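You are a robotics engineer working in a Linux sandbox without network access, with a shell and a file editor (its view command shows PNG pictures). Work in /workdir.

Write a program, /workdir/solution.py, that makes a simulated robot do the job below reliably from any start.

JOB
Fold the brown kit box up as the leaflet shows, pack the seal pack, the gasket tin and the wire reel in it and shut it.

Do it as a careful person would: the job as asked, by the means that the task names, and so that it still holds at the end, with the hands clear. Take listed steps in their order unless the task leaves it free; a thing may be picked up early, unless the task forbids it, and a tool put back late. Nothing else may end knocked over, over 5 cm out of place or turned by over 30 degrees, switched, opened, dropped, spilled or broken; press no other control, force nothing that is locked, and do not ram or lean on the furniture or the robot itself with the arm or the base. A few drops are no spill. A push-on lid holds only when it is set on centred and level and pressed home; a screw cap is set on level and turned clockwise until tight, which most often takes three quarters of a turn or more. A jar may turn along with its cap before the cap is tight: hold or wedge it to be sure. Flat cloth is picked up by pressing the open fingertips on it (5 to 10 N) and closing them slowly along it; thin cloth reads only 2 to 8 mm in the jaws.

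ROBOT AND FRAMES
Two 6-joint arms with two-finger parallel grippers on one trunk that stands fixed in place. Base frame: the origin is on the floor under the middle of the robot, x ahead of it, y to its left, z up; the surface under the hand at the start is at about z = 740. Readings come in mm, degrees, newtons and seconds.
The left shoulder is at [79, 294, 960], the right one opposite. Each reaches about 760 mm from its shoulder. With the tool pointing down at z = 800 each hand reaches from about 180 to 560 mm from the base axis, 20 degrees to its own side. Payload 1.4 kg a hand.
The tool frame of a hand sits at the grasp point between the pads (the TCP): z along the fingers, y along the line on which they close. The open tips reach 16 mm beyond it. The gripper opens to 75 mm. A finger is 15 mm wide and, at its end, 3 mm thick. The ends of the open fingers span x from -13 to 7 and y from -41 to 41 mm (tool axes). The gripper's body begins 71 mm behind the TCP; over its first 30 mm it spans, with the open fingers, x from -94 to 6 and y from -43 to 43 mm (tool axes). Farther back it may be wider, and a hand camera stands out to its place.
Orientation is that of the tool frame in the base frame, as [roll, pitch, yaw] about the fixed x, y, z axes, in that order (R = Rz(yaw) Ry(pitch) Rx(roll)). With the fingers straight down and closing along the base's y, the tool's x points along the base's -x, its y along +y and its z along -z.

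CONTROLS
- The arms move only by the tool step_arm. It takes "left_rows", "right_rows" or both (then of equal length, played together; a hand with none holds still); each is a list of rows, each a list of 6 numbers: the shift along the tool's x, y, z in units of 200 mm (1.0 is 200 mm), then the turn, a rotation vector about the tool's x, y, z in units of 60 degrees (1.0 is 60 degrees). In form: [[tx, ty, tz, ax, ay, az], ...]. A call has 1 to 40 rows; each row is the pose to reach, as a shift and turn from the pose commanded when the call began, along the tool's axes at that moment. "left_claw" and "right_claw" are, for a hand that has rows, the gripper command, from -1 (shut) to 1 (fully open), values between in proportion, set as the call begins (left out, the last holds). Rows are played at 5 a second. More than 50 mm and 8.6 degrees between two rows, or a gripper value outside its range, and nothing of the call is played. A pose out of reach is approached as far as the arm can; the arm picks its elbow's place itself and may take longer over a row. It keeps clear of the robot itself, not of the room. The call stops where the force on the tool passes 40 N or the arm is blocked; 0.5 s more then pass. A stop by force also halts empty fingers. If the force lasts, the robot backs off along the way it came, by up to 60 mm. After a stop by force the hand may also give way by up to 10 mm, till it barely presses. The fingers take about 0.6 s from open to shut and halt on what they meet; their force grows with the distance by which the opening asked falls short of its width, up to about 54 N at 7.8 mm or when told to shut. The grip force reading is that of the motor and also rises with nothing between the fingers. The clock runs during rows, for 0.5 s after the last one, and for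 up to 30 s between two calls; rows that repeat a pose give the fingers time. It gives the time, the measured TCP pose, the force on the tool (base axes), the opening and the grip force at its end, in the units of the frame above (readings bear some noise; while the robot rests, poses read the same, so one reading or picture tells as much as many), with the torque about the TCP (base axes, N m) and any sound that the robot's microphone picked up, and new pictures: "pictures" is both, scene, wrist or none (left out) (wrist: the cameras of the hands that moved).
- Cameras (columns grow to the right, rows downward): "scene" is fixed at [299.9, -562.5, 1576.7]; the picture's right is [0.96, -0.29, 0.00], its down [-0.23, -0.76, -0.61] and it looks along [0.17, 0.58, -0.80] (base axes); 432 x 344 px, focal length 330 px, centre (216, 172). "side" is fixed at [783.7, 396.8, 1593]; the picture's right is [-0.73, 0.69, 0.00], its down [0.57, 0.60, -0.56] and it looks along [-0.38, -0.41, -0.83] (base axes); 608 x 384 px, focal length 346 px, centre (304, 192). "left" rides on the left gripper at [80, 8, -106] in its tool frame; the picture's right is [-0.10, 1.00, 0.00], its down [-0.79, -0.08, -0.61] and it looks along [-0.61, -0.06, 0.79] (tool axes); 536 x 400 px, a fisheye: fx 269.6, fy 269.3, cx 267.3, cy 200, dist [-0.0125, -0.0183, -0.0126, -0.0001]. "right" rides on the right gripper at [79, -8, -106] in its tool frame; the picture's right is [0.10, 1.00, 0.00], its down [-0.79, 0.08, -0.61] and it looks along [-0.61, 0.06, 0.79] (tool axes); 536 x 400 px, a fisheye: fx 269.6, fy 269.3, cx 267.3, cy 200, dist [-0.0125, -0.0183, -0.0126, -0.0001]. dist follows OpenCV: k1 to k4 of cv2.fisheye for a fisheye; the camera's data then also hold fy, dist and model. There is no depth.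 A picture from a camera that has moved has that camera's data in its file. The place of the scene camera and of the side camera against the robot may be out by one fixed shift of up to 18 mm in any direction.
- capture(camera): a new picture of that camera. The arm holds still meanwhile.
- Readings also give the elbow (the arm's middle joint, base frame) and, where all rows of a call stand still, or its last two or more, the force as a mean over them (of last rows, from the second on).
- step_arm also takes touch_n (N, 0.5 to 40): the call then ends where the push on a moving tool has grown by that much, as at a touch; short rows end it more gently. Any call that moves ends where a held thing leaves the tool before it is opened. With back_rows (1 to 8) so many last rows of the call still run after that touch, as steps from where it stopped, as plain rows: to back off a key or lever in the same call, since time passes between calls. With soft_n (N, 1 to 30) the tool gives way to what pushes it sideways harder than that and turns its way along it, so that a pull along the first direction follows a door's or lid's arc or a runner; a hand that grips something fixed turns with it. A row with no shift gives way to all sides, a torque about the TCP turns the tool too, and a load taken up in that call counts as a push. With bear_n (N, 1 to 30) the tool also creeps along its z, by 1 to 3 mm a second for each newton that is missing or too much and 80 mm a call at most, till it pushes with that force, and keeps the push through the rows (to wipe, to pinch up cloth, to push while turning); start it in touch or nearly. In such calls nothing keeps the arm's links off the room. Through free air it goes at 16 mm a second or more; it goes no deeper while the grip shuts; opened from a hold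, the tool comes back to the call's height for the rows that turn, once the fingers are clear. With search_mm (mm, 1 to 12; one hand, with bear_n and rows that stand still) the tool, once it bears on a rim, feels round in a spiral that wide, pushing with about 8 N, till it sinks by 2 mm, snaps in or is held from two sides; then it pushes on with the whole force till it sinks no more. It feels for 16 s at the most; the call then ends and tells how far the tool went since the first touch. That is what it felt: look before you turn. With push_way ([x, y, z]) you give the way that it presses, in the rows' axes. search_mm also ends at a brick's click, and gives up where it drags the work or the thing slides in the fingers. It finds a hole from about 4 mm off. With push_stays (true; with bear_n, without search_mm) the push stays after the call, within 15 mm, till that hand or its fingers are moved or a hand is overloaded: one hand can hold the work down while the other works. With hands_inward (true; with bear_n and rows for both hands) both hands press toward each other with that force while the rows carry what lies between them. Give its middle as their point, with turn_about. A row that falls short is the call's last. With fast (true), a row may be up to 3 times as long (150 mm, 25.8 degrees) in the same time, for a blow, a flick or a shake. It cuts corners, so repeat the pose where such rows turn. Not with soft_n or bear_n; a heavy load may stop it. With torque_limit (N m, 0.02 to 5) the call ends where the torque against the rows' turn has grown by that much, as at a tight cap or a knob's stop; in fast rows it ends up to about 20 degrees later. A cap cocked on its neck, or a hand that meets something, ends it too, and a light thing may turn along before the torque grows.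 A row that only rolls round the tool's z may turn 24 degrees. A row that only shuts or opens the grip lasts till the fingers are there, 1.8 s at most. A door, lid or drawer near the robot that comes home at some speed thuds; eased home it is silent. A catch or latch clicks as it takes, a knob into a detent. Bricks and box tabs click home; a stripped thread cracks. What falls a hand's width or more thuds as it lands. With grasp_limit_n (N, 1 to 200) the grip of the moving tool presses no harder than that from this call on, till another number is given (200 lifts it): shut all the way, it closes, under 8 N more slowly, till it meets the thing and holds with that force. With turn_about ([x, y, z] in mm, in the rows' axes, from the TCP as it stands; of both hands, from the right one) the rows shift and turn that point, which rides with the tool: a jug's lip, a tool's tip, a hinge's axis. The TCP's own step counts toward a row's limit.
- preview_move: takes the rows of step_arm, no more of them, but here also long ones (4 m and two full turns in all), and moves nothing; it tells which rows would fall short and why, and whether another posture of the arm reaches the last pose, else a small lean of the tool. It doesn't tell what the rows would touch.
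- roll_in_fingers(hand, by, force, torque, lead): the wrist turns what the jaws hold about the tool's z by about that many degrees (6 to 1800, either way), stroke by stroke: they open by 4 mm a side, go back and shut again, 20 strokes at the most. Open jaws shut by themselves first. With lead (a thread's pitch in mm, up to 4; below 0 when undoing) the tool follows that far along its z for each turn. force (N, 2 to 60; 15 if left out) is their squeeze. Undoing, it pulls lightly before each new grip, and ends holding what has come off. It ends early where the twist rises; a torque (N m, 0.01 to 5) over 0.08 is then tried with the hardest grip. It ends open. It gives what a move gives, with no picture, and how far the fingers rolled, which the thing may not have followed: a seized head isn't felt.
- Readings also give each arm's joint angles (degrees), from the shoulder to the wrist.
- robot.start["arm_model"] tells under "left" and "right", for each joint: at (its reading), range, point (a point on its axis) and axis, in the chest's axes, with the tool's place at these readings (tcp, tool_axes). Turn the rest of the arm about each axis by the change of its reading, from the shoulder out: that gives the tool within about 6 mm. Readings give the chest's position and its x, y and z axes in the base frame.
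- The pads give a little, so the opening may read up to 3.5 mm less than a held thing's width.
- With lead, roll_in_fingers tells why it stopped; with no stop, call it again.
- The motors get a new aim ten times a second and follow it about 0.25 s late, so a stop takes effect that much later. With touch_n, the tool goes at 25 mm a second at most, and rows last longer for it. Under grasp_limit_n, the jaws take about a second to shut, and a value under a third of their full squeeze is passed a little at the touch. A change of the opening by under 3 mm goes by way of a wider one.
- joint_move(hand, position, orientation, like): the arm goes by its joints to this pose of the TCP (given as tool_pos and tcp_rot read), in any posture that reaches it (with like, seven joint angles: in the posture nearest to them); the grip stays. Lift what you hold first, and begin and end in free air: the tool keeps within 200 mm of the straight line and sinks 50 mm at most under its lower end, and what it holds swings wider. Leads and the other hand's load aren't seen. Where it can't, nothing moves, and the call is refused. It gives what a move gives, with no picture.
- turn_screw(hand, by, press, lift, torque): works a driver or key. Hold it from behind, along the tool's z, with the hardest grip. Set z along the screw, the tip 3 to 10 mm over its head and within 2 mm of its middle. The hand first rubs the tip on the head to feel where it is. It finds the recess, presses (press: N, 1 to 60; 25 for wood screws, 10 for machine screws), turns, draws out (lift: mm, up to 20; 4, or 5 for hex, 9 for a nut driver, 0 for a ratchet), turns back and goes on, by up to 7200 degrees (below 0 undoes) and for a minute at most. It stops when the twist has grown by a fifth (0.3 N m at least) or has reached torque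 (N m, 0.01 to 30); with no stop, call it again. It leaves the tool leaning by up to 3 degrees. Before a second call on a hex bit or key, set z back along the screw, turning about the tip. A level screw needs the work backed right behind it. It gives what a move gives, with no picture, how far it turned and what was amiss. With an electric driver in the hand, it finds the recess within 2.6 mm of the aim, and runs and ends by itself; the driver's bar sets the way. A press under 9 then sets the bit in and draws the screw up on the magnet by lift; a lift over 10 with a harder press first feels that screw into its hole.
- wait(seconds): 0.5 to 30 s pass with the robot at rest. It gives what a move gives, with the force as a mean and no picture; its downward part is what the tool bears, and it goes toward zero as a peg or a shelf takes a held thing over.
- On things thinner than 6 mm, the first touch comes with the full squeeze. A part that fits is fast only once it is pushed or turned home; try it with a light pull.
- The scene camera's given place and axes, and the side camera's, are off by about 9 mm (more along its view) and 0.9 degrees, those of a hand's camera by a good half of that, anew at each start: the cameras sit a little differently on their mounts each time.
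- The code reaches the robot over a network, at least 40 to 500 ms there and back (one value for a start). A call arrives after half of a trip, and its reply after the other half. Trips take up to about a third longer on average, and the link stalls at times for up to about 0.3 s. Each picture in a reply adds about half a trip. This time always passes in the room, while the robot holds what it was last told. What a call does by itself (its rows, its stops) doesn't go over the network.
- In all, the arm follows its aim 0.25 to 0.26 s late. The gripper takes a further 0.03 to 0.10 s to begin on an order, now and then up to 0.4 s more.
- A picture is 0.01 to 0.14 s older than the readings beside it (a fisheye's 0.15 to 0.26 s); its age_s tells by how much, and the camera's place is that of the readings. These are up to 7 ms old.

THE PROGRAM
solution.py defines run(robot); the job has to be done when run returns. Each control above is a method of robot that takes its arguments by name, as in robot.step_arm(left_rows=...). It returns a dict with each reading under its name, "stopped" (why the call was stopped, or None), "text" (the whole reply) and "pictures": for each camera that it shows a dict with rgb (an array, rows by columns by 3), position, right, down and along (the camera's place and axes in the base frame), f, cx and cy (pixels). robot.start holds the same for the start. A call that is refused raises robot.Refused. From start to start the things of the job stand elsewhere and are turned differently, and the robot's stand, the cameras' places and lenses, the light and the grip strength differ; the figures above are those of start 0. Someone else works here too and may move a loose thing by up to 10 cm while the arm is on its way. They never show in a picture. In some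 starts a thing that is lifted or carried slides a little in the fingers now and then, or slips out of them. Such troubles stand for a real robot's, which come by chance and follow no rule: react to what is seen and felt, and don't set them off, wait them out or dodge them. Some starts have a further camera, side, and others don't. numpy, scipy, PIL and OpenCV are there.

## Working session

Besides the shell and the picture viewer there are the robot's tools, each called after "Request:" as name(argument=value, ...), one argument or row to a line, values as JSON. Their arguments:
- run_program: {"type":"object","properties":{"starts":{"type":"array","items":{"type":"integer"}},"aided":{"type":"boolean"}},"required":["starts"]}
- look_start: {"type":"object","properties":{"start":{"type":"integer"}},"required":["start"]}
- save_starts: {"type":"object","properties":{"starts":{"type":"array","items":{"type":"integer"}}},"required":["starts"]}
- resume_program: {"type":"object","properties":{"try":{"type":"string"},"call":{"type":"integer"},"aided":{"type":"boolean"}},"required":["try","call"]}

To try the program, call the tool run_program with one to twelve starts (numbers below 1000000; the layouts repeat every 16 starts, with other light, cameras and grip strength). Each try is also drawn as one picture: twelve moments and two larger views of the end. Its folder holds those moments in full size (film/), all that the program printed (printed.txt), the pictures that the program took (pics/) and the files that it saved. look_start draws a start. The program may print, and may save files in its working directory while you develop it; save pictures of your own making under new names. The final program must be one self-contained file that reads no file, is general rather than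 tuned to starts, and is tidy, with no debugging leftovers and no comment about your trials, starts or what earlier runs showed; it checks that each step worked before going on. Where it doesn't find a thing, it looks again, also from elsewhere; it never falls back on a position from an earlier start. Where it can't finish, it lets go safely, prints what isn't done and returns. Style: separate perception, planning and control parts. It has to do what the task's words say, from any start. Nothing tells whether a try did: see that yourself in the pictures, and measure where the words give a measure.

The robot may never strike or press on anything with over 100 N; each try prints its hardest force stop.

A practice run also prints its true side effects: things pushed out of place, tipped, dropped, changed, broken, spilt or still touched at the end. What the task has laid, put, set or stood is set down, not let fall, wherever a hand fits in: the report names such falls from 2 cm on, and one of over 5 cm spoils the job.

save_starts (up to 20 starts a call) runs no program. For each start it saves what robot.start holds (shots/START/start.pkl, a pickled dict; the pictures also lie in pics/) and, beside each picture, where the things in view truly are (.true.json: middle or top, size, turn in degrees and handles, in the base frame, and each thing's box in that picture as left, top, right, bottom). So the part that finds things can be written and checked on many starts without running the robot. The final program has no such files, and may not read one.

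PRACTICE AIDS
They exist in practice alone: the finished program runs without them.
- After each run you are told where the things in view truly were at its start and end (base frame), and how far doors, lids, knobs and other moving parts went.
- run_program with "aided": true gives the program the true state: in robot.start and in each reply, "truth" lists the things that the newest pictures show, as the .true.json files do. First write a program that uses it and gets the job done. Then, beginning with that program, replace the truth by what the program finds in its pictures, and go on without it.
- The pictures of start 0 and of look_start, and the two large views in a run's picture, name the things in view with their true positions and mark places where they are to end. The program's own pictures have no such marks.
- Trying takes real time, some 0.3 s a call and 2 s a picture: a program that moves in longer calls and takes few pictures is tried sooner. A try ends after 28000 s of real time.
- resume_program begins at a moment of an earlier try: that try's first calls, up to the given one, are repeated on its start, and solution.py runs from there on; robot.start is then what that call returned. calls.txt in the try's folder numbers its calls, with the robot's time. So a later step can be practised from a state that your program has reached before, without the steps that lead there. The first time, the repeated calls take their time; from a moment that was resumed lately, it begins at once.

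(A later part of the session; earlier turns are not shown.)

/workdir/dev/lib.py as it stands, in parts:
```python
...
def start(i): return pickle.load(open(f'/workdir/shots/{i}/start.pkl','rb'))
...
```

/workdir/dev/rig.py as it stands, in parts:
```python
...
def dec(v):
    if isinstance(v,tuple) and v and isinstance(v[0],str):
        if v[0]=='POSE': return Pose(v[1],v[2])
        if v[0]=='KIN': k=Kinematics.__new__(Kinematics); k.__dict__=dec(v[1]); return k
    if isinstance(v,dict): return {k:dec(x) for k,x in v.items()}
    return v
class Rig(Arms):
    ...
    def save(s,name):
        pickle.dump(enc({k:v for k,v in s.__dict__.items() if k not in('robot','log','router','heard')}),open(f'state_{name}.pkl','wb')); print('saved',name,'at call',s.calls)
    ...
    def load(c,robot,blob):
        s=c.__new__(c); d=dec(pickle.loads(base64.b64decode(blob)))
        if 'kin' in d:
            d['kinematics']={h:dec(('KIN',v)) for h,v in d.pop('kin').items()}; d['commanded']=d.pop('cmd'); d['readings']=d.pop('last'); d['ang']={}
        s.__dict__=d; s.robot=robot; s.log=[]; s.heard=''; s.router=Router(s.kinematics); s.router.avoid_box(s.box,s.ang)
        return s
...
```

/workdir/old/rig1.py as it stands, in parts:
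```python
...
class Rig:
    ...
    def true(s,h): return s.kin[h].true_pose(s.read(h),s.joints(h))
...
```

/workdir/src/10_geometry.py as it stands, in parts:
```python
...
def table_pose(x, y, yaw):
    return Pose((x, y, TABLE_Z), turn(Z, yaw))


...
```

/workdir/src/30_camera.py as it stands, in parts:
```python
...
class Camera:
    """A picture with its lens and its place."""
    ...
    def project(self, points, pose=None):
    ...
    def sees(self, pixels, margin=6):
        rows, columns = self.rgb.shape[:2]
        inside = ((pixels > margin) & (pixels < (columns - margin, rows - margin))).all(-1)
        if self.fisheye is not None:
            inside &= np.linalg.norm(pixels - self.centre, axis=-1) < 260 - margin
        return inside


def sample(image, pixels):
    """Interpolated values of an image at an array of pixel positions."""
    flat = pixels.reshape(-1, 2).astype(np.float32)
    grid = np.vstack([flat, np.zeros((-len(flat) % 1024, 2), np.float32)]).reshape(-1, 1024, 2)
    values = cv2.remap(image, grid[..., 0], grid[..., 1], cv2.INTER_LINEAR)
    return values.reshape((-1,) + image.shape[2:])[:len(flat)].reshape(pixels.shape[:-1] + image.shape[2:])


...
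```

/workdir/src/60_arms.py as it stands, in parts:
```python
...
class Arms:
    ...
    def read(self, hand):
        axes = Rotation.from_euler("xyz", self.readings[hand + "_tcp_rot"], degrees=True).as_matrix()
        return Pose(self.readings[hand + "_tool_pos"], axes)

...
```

View /workdir/v/a.png

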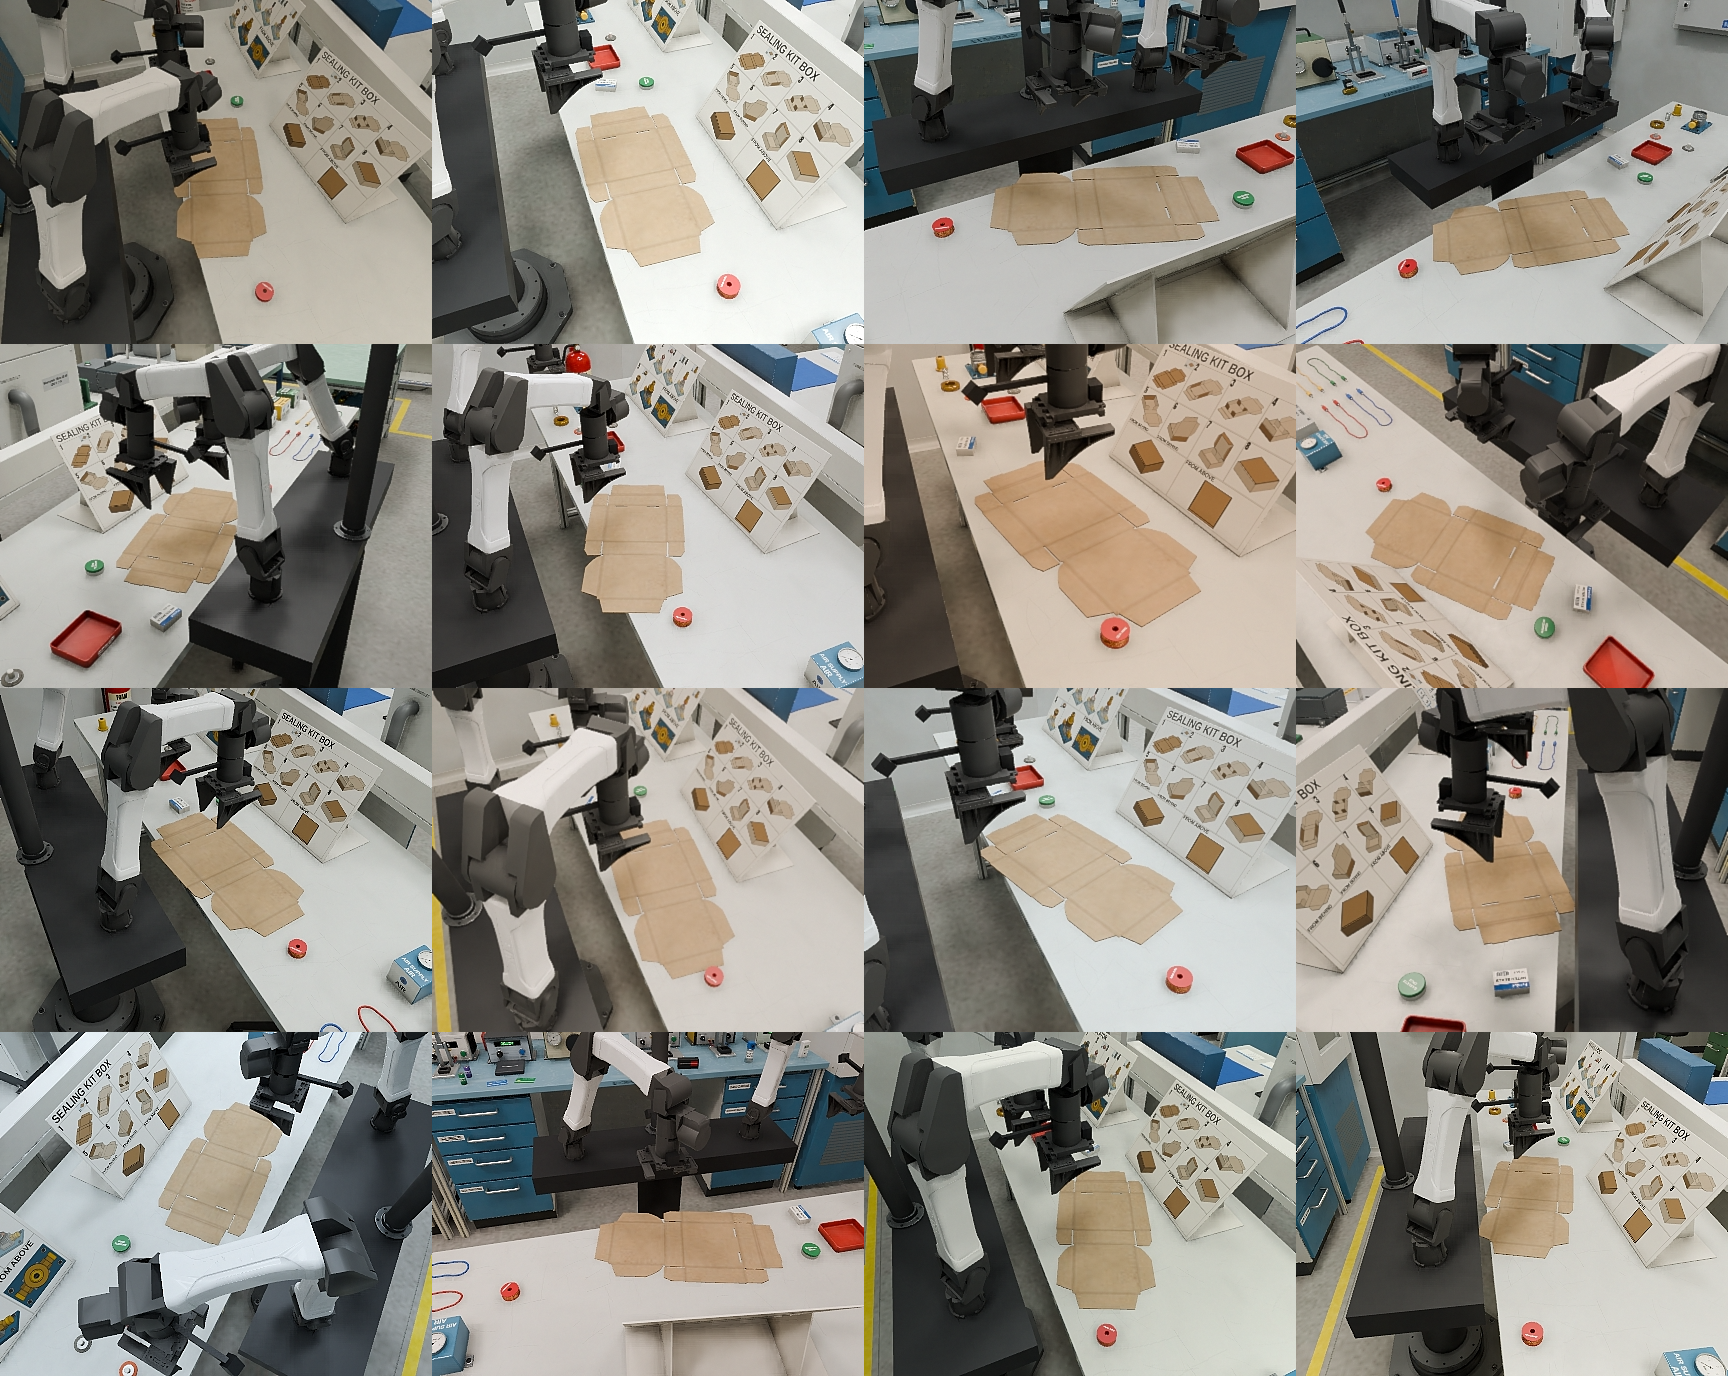

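```bash
cd /workdir; cat >> dev/lib.py <<'E'
import json
def truth(i):
    T={}
    for f in glob.glob(f'/workdir/shots/{i}/**/*.true.json',recursive=True):
        d=json.load(open(f)); d=d if isinstance(d,list) else d['things']
        for t in d: T[t['name']]=t
    return T
def show(ims,cols,name='a'):
    from PIL import Image
    ims=[Image.fromarray(np.clip(i if i.ndim==3 else np.dstack([i]*3),0,255).astype(np.uint8)) for i in ims]
    W=max(i.width for i in ims); H=max(i.height for i in ims); M=Image.new('RGB',(W*cols,H*((len(ims)+cols-1)//cols)))
    for k,im in enumerate(ims): M.paste(im,(k%cols*W,k//cols*H))
    M.save(f'/workdir/v/{name}.png')
def log(run): return pickle.load(open(glob.glob(f'/workdir/runs/{run}_*/log.pkl')[0],'rb'))
E
cat > /tmp/t.py <<'E'
exec(open('/workdir/dev/lib.py').read())
np.set_printoptions(precision=2)
G_=np.array([(x,y,740) for x in range(360,580,8) for y in range(-500,400,8)],float)
def white(c):
    px=c.project(G_); ok=c.sees(px); s=sample(c.rgb,px[ok]); l=s.min(1); return np.median(s[l>=np.percentile(l,75)],0)
for i in range(16):
    s=start(i); b=truth(i)['brown kit box']; B=table_pose(*b['centre'][:2],b['yaw']+180); out=''
    for n in ('scene','left','right'):
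        c=Camera(s['pictures'][n]); w=white(c); P=B([(u,v,3) for u in range(-60,61,10) for v in range(-260,120,10)]); px=c.project(P); v=sample(c.rgb,px[c.sees(px)])/w; v=v[v[:,0]>.5]
        a=np.log(v[:,0]/v[:,2]); h=np.log(v[:,0]/v[:,1])
        out+=f" {n} {w.round()} a{np.median(a):.2f} h{np.median(h/a):.2f}"
    print(i,out)
for r in ('031','047'):
  L=log(r)
  for e in [e for e in L if e['cam']=='right'][::2][:8]:
    c=Camera(e['pic'],dec(e['pose'])); w=white(c); print(r,e['call'],w,w/w[1])
E
python3 /tmp/t.py 2>&1 | grep -v Warn
```

```text
0  scene [191. 185. 173.] a0.41 h0.39 left [173. 175. 160.] a0.42 h0.38 right [198. 201. 199.] a0.40 h0.39
1  scene [241. 243. 239.] a0.25 h0.43 left [255. 250. 245.] a0.23 h0.47 right [219. 218. 216.] a0.25 h0.43
2  scene [196. 196. 194.] a0.36 h0.40 left [219. 219. 214.] a0.34 h0.40 right [226. 224. 217.] a0.37 h0.39
3  scene [198. 200. 197.] a0.39 h0.41 left [190. 190. 184.] a0.39 h0.41 right [220. 216. 210.] a0.39 h0.41
4  scene [208. 208. 202.] a0.38 h0.41 left [208. 209. 206.] a0.34 h0.42 right [182. 183. 182.] a0.39 h0.41
5  scene [216. 216. 214.] a0.30 h0.44 left [208. 210. 209.] a0.28 h0.44 right [226. 231. 231.] a0.30 h0.44
6  scene [214. 199. 183.] a0.31 h0.45 left [196. 188. 179.] a0.31 h0.44 right [220. 179. 154.] a0.33 h0.44
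7  scene [211. 201. 190.] a0.36 h0.42 left [218. 217. 211.] a0.36 h0.42 right [194. 197. 194.] a0.37 h0.42
8  scene [204. 206. 202.] a0.35 h0.41 left [188. 186. 182.] a0.36 h0.41 right [184. 186. 182.] a0.36 h0.41
9  scene [211. 205. 198.] a0.28 h0.44 left [216. 200. 185.] a0.28 h0.44 right [195. 200. 198.] a0.27 h0.45
10  scene [216. 222. 221.] a0.27 h0.45 left [220. 221. 222.] a0.27 h0.45 right [191. 190. 186.] a0.27 h0.45
11  scene [214. 207. 199.] a0.41 h0.40 left [210. 208. 201.] a0.40 h0.40 right [213. 209. 204.] a0.40 h0.40
12  scene [212. 221. 225.] a0.28 h0.42 left [191. 191. 200.] a0.29 h0.34 right [197. 195. 193.] a0.30 h0.42
13  scene [207. 202. 197.] a0.40 h0.43 left [201. 197. 194.] a0.37 h0.44 right [211. 211. 207.] a0.39 h0.43
14  scene [203. 206. 196.] a0.36 h0.41 left [205. 206. 204.] a0.36 h0.41 right [187. 194. 195.] a0.36 h0.41
15  scene [214. 214. 207.] a0.41 h0.40 left [192. 194. 198.] a0.41 h0.40 right [194. 190. 183.] a0.41 h0.40
031 199 [186.16 182.84 179.31] [1.02 1.   0.98]
047 373 [185.4  182.73 179.66] [1.01 1.   0.98]
047 392 [202.1  199.98 196.36] [1.01 1.   0.98]
047 401 [160.94 159.12 154.91] [1.01 1.   0.97]
047 423 [125.9  125.51 115.82] [1.   1.   0.92]
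047 429 [148.91 147.02 142.04] [1.01 1.   0.97]
047 435 [182.83 169.94 164.59] [1.08 1.   0.97]
047 441 [170.79 169.08 165.44] [1.01 1.   0.98]
047 447 [187.4  185.94 182.45] [1.01 1.   0.98]
```

```bash
cd /workdir; ls; ls src dev old; wc -l src/* dev/*.py
```

```text
dev
old
pics
runs
shots
solution.py
src
start0
v
dev:
audit.py
e.py
lib.py
man.py
mk.py
mont.py
pics.py
rig.py

old:
a1.py
a2.py
a3.py
base.py
cam.py
e1.py
e2.py
flat.py
kin.py
rig1.py

src:
10_geometry.py
20_box.py
30_camera.py
35_flat.py
40_plan.py
60_arms.py
  205 src/10_geometry.py
   75 src/20_box.py
   96 src/30_camera.py
   56 src/35_flat.py
  128 src/40_plan.py
   98 src/60_arms.py
   55 dev/audit.py
    4 dev/e.py
   36 dev/lib.py
  285 dev/man.py
    5 dev/mk.py
   12 dev/mont.py
   14 dev/pics.py
   73 dev/rig.py
 1142 total
```

```bash
cd /workdir; cat src/10_geometry.py src/20_box.py src/30_camera.py
```

```text
import math

import cv2
import numpy as np
from scipy.ndimage import gaussian_filter1d
from scipy.optimize import least_squares
from scipy.spatial.transform import Rotation

HANDS = ("left", "right")
TABLE_Z = 740.0
X, Y, Z = np.eye(3)
TIP = np.array([3.0, 0, 16])  # between the fingertips, in the tool frame


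# ---------------------------------------------------------------- geometry

def vec(*values):
    return np.array(values, float)


def unit(v):
    v = np.asarray(v, float)
    return v / np.linalg.norm(v)


def sin(degrees):
    return math.sin(math.radians(degrees))


def cos(degrees):
    return math.cos(math.radians(degrees))


def turn(axis, degrees):
    """Rotation matrix about a unit axis."""
    x, y, z = axis
    k = np.array([[0, -z, y], [z, 0, -x], [-y, x, 0]])
    return np.eye(3) + sin(degrees) * k + (1 - cos(degrees)) * (k @ k)


def from_rotvec(degrees):
    angle = math.sqrt(degrees[0] ** 2 + degrees[1] ** 2 + degrees[2] ** 2)
    return turn(np.asarray(degrees) / angle, angle) if angle > 1e-9 else np.eye(3)


def to_rotvec(matrix):
    return Rotation.from_matrix(matrix).as_rotvec(degrees=True)


class Pose:
    """A rigid placement: position p (mm) and axes R."""

    force, point = np.zeros(3), TIP

    def __init__(self, p=(0, 0, 0), R=None):
        self.p = np.array(p, float)
        self.R = np.eye(3) if R is None else R

    def __matmul__(self, other):
        return Pose(self.p + self.R @ other.p, self.R @ other.R)

    def __call__(self, points):
        return np.asarray(points, float) @ self.R.T + self.p

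    def inverse(self):
        return Pose(-self.R.T @ self.p, self.R.T)

    def shifted(self, shift):
        return Pose(self.p + shift, self.R)

    def towards(self, other, share):
        return Pose(self.p + (other.p - self.p) * share,
                    self.R @ from_rotvec(to_rotvec(self.R.T @ other.R) * share))

    def gap(self, other):
        """Distance (mm) and angle (degrees) to another pose."""
        return np.linalg.norm(other.p - self.p), np.linalg.norm(to_rotvec(self.R.T @ other.R))


class Push(Pose):
    """A tool pose at which a point of the fingers is to exert a force (N)."""

    def __init__(self, pose, force, point=TIP):
        super().__init__(pose.p, pose.R)
        self.force = np.array(force, float)
        self.point = point


def small_pose(six):
    return Pose(six[:3], from_rotvec(six[3:6]))


def table_pose(x, y, yaw):
    return Pose((x, y, TABLE_Z), turn(Z, yaw))


def tool_axes(along, camera_side):
    """Tool axes with the fingers along one direction and the camera towards another."""
    z = unit(along)
    x = unit(np.asarray(camera_side, float) - z * np.dot(camera_side, z))
    return np.column_stack([x, np.cross(z, x), z])


class Kinematics:
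    """One arm as its motors see it, and a calibrated map to where the tool truly is."""

    # prior spread of: joint zeros, sag per N m, foot of the arm, camera mount
    SPREAD = np.array([2.5] * 6 + [0.05, 0.08, 0.08, 0.6, 0.6, 0.2] + [6] * 3 + [0.6] * 3 + [5] * 3 + [0.5] * 3)

    STIFFNESS = vec(80, 80, 80, 10, 10, 10)  # N m per radian

    def __init__(self, start, hand):
        model = start["arm_model"][hand]
        used = [i for i, axis in enumerate(model["axis"]) if np.linalg.norm(axis) > 0.5]
        chest = Pose(start["chest position"], np.array(start["chest axes"]).T)
        self.used = used
        self.home = np.array(model["at"])[used]
        self.limits = np.array(model["range"])[used]
        self.points = chest(np.array(model["point"])[used])
        self.axes = [unit(chest.R @ model["axis"][i]) for i in used]
        axes = Rotation.from_matrix(chest.R @ np.array(model["tool_axes"]).T).as_matrix()
        self.tool = Pose(chest(model["tcp"]), axes)
        self.errors = np.zeros(len(self.SPREAD))
        self.mount = Pose()
        self.tool_in_camera = Pose()

    def chain(self, joints):
        """Tool pose, and a point and the direction of each joint's axis."""
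        R, t, points, axes = np.eye(3), np.zeros(3), [], []
        for point, axis, angle in zip(self.points, self.axes, joints - self.home):
            p, a = R @ point + t, R @ axis
            step = turn(a, angle)
            R, t = step @ R, step @ (t - p) + p
            points.append(p)
            axes.append(a)
        return Pose(t, R) @ self.tool, np.array(points), np.array(axes)

    def solve(self, pose, joints=None, spare=0):
        """Joint angles for a pose, and by how much they miss it. At a limit the tool leans about its fingertips."""
        joints = np.array(self.home if joints is None else joints, float)
        low, high = self.limits[:, 0] + spare, self.limits[:, 1] - spare
        weights = np.ones(6)
        for _ in range(40):
            tool, points, axes = self.chain(joints)
            tip = tool(TIP)
            miss = np.r_[pose(TIP) - tip, 3.5 * to_rotvec(pose.R @ tool.R.T)]
            jacobian = np.vstack([np.cross(axes, tip - points).T, 200 * axes.T]) * weights[:, None]
            for _ in range(4):
                step = np.degrees(np.linalg.solve(jacobian.T @ jacobian + 30 * np.eye(6), jacobian.T @ (miss * weights)))
                held = ((joints >= high) & (step > 0)) | ((joints <= low) & (step < 0))
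                if not held.any():
                    break
                jacobian[:, np.flatnonzero(held)[-1]] = 0
                jacobian[3:] *= 0.1 / weights[3]
                weights[3:] = 0.1
            joints = np.clip(joints + step * min(1, 20 / (np.abs(step).max() + 1e-9)), low, high)
            if np.abs(step).max() < 0.02:
                break
        return joints, np.linalg.norm(miss)

    def posture(self, joints):
        """Joint angles together with the rough gravity torque on each joint."""
        tool, points, axes = self.chain(joints)
        masses = [(tool((-44, 0, -110)), 10, 6), (points[3], 12, 3), (points[2], 16, 2)]
        torques = np.zeros(6)
        for centre, weight, carried_by in masses:
            arms = centre - points[:carried_by]
            torques[:carried_by] += weight * (arms[:, 0] * axes[:carried_by, 1] - arms[:, 1] * axes[:carried_by, 0]) / 1000
        return joints, torques

    def camera_pose(self, posture, errors=None):
        errors = self.errors if errors is None else errors
        joints, torques = posture
        tool = self.chain(joints + errors[:6] + errors[6:12] * torques)[0]
        centre = Pose((400, 0, 800))
        foot = centre @ small_pose(errors[12:18]) @ centre.inverse()
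        return foot @ tool @ Pose(errors[18:21]) @ self.mount @ Pose(R=from_rotvec(errors[21:24]))

    def true_pose(self, joints):
        return self.camera_pose(self.posture(joints)) @ self.tool_in_camera

    def joints_for(self, true, joints=None):
        """Joint readings at which the tool truly has this pose, with the elbow bent and room in the wrist for a push."""
        spare = vec(2, 2, 26, 2, 2, 2)
        joints = self.solve(true, joints, spare)[0]
        for _ in range(3):
            spare[3] = 2 + max(0, self.strain(joints, true)[3])
            joints = self.solve(self.chain(joints)[0] @ self.true_pose(joints).inverse() @ true, joints, spare)[0]
        return joints

    def strain(self, joints, push):
        """How far the soft joints give way (degrees) during a push."""
        tool, points, axes = self.chain(joints)
        return np.degrees(np.cross(axes, (tool(push.point) - points) / 1000) @ push.force / self.STIFFNESS)

    def force_for(self, joints, shift):
        """The force that it takes to move the tips by this much against the soft joints."""
        tool, points, axes = self.chain(joints)
        levers = np.cross(axes, tool(TIP) - points)
        return np.linalg.solve(levers.T @ (levers / self.STIFFNESS[:, None]), shift) * 1000

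    def pushing(self, joints, push):
        """The command under which the tool stays at these joints during a push."""
        return self.chain(np.clip(joints + self.strain(joints, push), *(self.limits + (0.5, -0.5)).T))[0]

# ---------------------------------------------------------------- the box

# Box frame: origin on the table under the middle of the base; u away from the robot, v from the lid to the front wall.
CARD = 3.0
NEAR, FAR = -1, 1
FRONT, BACK = 1, -1


class Panel:
    """A stiff piece of the blank: its outline when flat, and the crease that joins it to its parent."""

    def __init__(self, parent, outline, crease=(0, 0), outward=(0, 1)):
        self.parent = parent
        self.outline = np.array([(u, v, CARD / 2) for u, v in outline])
        self.crease = vec(*crease, CARD / 2)
        self.outward = vec(*outward, 0)
        self.axis = np.cross(self.outward, Z)

    def fold(self, angle):
        R = turn(self.axis, angle)
        return Pose(self.crease - R @ self.crease, R)


def mirrored(half):
    return half + [(-u, v) for u, v in reversed(half)]


def side(s):
    return "near side" if s == NEAR else "far side"


def ear(s, t):
    return ("near " if s == NEAR else "far ") + ("front ear" if t == FRONT else "back ear")


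def wing(s):
    return "near wing" if s == NEAR else "far wing"


def make_panels():
    panels = {
        "base": Panel(None, mirrored([(86.5, -81.5), (86.5, 81.5)])),
        "front wall": Panel("base", mirrored([(86.5, 81.5), (86.5, 130.4)]), (0, 81.5), (0, 1)),
        "wall top": Panel("front wall", mirrored([(84.5, 130.4), (84.5, 137.4)]), (0, 130.4), (0, 1)),
        "inner wall": Panel("wall top", mirrored([(83.5, 137.4), (80.5, 184.5), (65, 184.5), (64, 187.3), (30, 187.3),
                                                  (29, 184.5)]), (0, 137.4), (0, 1)),
        "back wall": Panel("base", mirrored([(86.5, -130.5), (86.5, -81.5)]), (0, -81.5), (0, -1)),
        "lid": Panel("back wall", mirrored([(82, -283.5), (82, -130.5)]), (0, -130.5), (0, -1)),
        "flap": Panel("lid", mirrored([(64, -323.5), (77, -283.5)]), (0, -283.5), (0, -1)),
    }
    for s in (NEAR, FAR):
        def on_side(points):
            return [(s * u, v) for u, v in points][::s]
        panels[side(s)] = Panel("base", on_side([(86.5, -78.2), (135.5, -78.2), (135.5, 78.2), (86.5, 78.2)]),
                                (s * 86.5, 0), (s, 0))
        panels[ear(s, FRONT)] = Panel(side(s), on_side([(89, 78.2), (133.5, 78.2), (133.5, 117.5), (123, 137.3),
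                                                        (89, 137.3)]), (0, 78.2), (0, 1))
        panels[ear(s, BACK)] = Panel(side(s), on_side([(89, -135.5), (123, -135.5), (133.3, -114), (133.3, -78.2),
                                                       (89, -78.2)]), (0, -78.2), (0, -1))
        panels[wing(s)] = Panel("lid", on_side([(82, -275.8), (121.7, -260.7), (121.7, -183.5), (112.5, -164.7),
                                                (103.5, -151.9), (94.7, -143.6), (82, -137.2)]), (s * 82, 0), (s, 0))
    return panels


PANELS = make_panels()


def panel_pose(name, angles):
    """Takes points of the flat blank to where they are in the box frame at these crease angles."""
    panel = PANELS[name]
    if panel.parent is None:
        return Pose()
    return panel_pose(panel.parent, angles) @ panel.fold(angles.get(name, 0))



# ---------------------------------------------------------------- perception

class Camera:
    """A picture with its lens and its place."""

    def __init__(self, picture, pose=None):
        self.rgb = picture["rgb"].astype(np.float32)
        axes = np.column_stack([picture["right"], picture["down"], picture["along"]])
        self.pose = pose or Pose(picture["position"], Rotation.from_matrix(axes).as_matrix())
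        self.focal = vec(picture["f"], picture.get("fy", picture["f"]))
        self.centre = vec(picture["cx"], picture["cy"])
        self.fisheye = picture["dist"] if picture.get("model") == "fisheye" else None

    def _stretch(self, angle):
        k, a2 = self.fisheye, angle * angle
        return 1 + a2 * (k[0] + a2 * (k[1] + a2 * (k[2] + a2 * k[3])))

    def project(self, points, pose=None):
        pose = pose or self.pose
        local = (points - pose.p) @ pose.R
        if self.fisheye is None:
            return local[..., :2] / np.maximum(local[..., 2:], 1e-3) * self.focal + self.centre
        radius = np.hypot(local[..., 0], local[..., 1]) + 1e-9
        angle = np.minimum(np.arctan2(radius, local[..., 2]), 1.35)
        return local[..., :2] * (angle * self._stretch(angle) / radius)[..., None] * self.focal + self.centre

    def local_rays(self, pixels):
        m = (np.asarray(pixels, float) - self.centre) / self.focal
        radius = np.linalg.norm(m, axis=-1) + 1e-9
        angle = np.arctan(radius)
        if self.fisheye is not None:
            for _ in range(12):
                angle = np.minimum(radius / self._stretch(angle), 1.4)
        return np.concatenate([m * (np.sin(angle) / radius)[..., None], np.cos(angle)[..., None]], -1)

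    def on_level(self, pixels, z):
        rays = self.local_rays(pixels) @ self.pose.R.T
        return self.pose.p + rays * ((z - self.pose.p[2]) / rays[..., 2])[..., None]

    def sees(self, pixels, margin=6):
        rows, columns = self.rgb.shape[:2]
        inside = ((pixels > margin) & (pixels < (columns - margin, rows - margin))).all(-1)
        if self.fisheye is not None:
            inside &= np.linalg.norm(pixels - self.centre, axis=-1) < 260 - margin
        return inside


def sample(image, pixels):
    """Interpolated values of an image at an array of pixel positions."""
    flat = pixels.reshape(-1, 2).astype(np.float32)
    grid = np.vstack([flat, np.zeros((-len(flat) % 1024, 2), np.float32)]).reshape(-1, 1024, 2)
    values = cv2.remap(image, grid[..., 0], grid[..., 1], cv2.INTER_LINEAR)
    return values.reshape((-1,) + image.shape[2:])[:len(flat)].reshape(pixels.shape[:-1] + image.shape[2:])


FINGERTIPS = np.array([[5.5, -39, 16], [5.5, 39, 16]])


def find_fingertip(brightness, near):
    """Pixel of the point of a dark finger that reaches up the picture, or None."""
    x0, y0 = int(near[0]) - 32, int(near[1]) - 30
    window = cv2.resize(brightness[y0:y0 + 72, x0:x0 + 64], None, fx=4, fy=4, interpolation=cv2.INTER_CUBIC)
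    dark = np.percentile(window[-40:], 10)
    labels = cv2.connectedComponents((window < dark + 35).astype(np.uint8))[1]
    if not labels[-1].any():
        return None
    ys, xs = np.nonzero(labels == np.bincount(labels[-1][labels[-1] > 0]).argmax())
    top = ys.min()
    column = xs[ys == top][0]
    if top < 12 or top > 240 or column < 10:
        return None
    behind = np.median(window[max(0, top - 24):top - 6, column - 10:column + 10])
    labels = cv2.connectedComponents((window[top - 10:top + 30] < (dark + behind) / 2).astype(np.uint8))[1]
    label = labels[-1, int(xs[ys == top + 29].mean())]
    ys, xs = np.nonzero(labels == label)
    if label == 0 or behind < dark + 50 or np.ptp(xs) > 70:
        return None
    return vec(x0 + (xs[ys < ys.min() + 8].mean() + 0.5) / 4 - 0.5, y0 + (top - 10 + ys.min()) / 4 - 0.5)


def locate_tool(cameras, mount):
    """The tool's pose in the frame of its camera, from the open fingertips in its pictures."""
    camera, tips = cameras[0], []
    for near in camera.project(FINGERTIPS, mount):
        found = [find_fingertip(c.rgb.max(-1), near) for c in cameras]
        found = [pixel for pixel in found if pixel is not None]
        if not found:
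            return None
        tips.append(np.median(found, 0))

    def misfit(d):
        return np.r_[(camera.project(FINGERTIPS, mount @ small_pose(d)) - tips).ravel() / 0.3, d[:3] / 6, d[3:] / 0.5]

    return (mount @ small_pose(least_squares(misfit, np.zeros(6)).x)).inverse()
```

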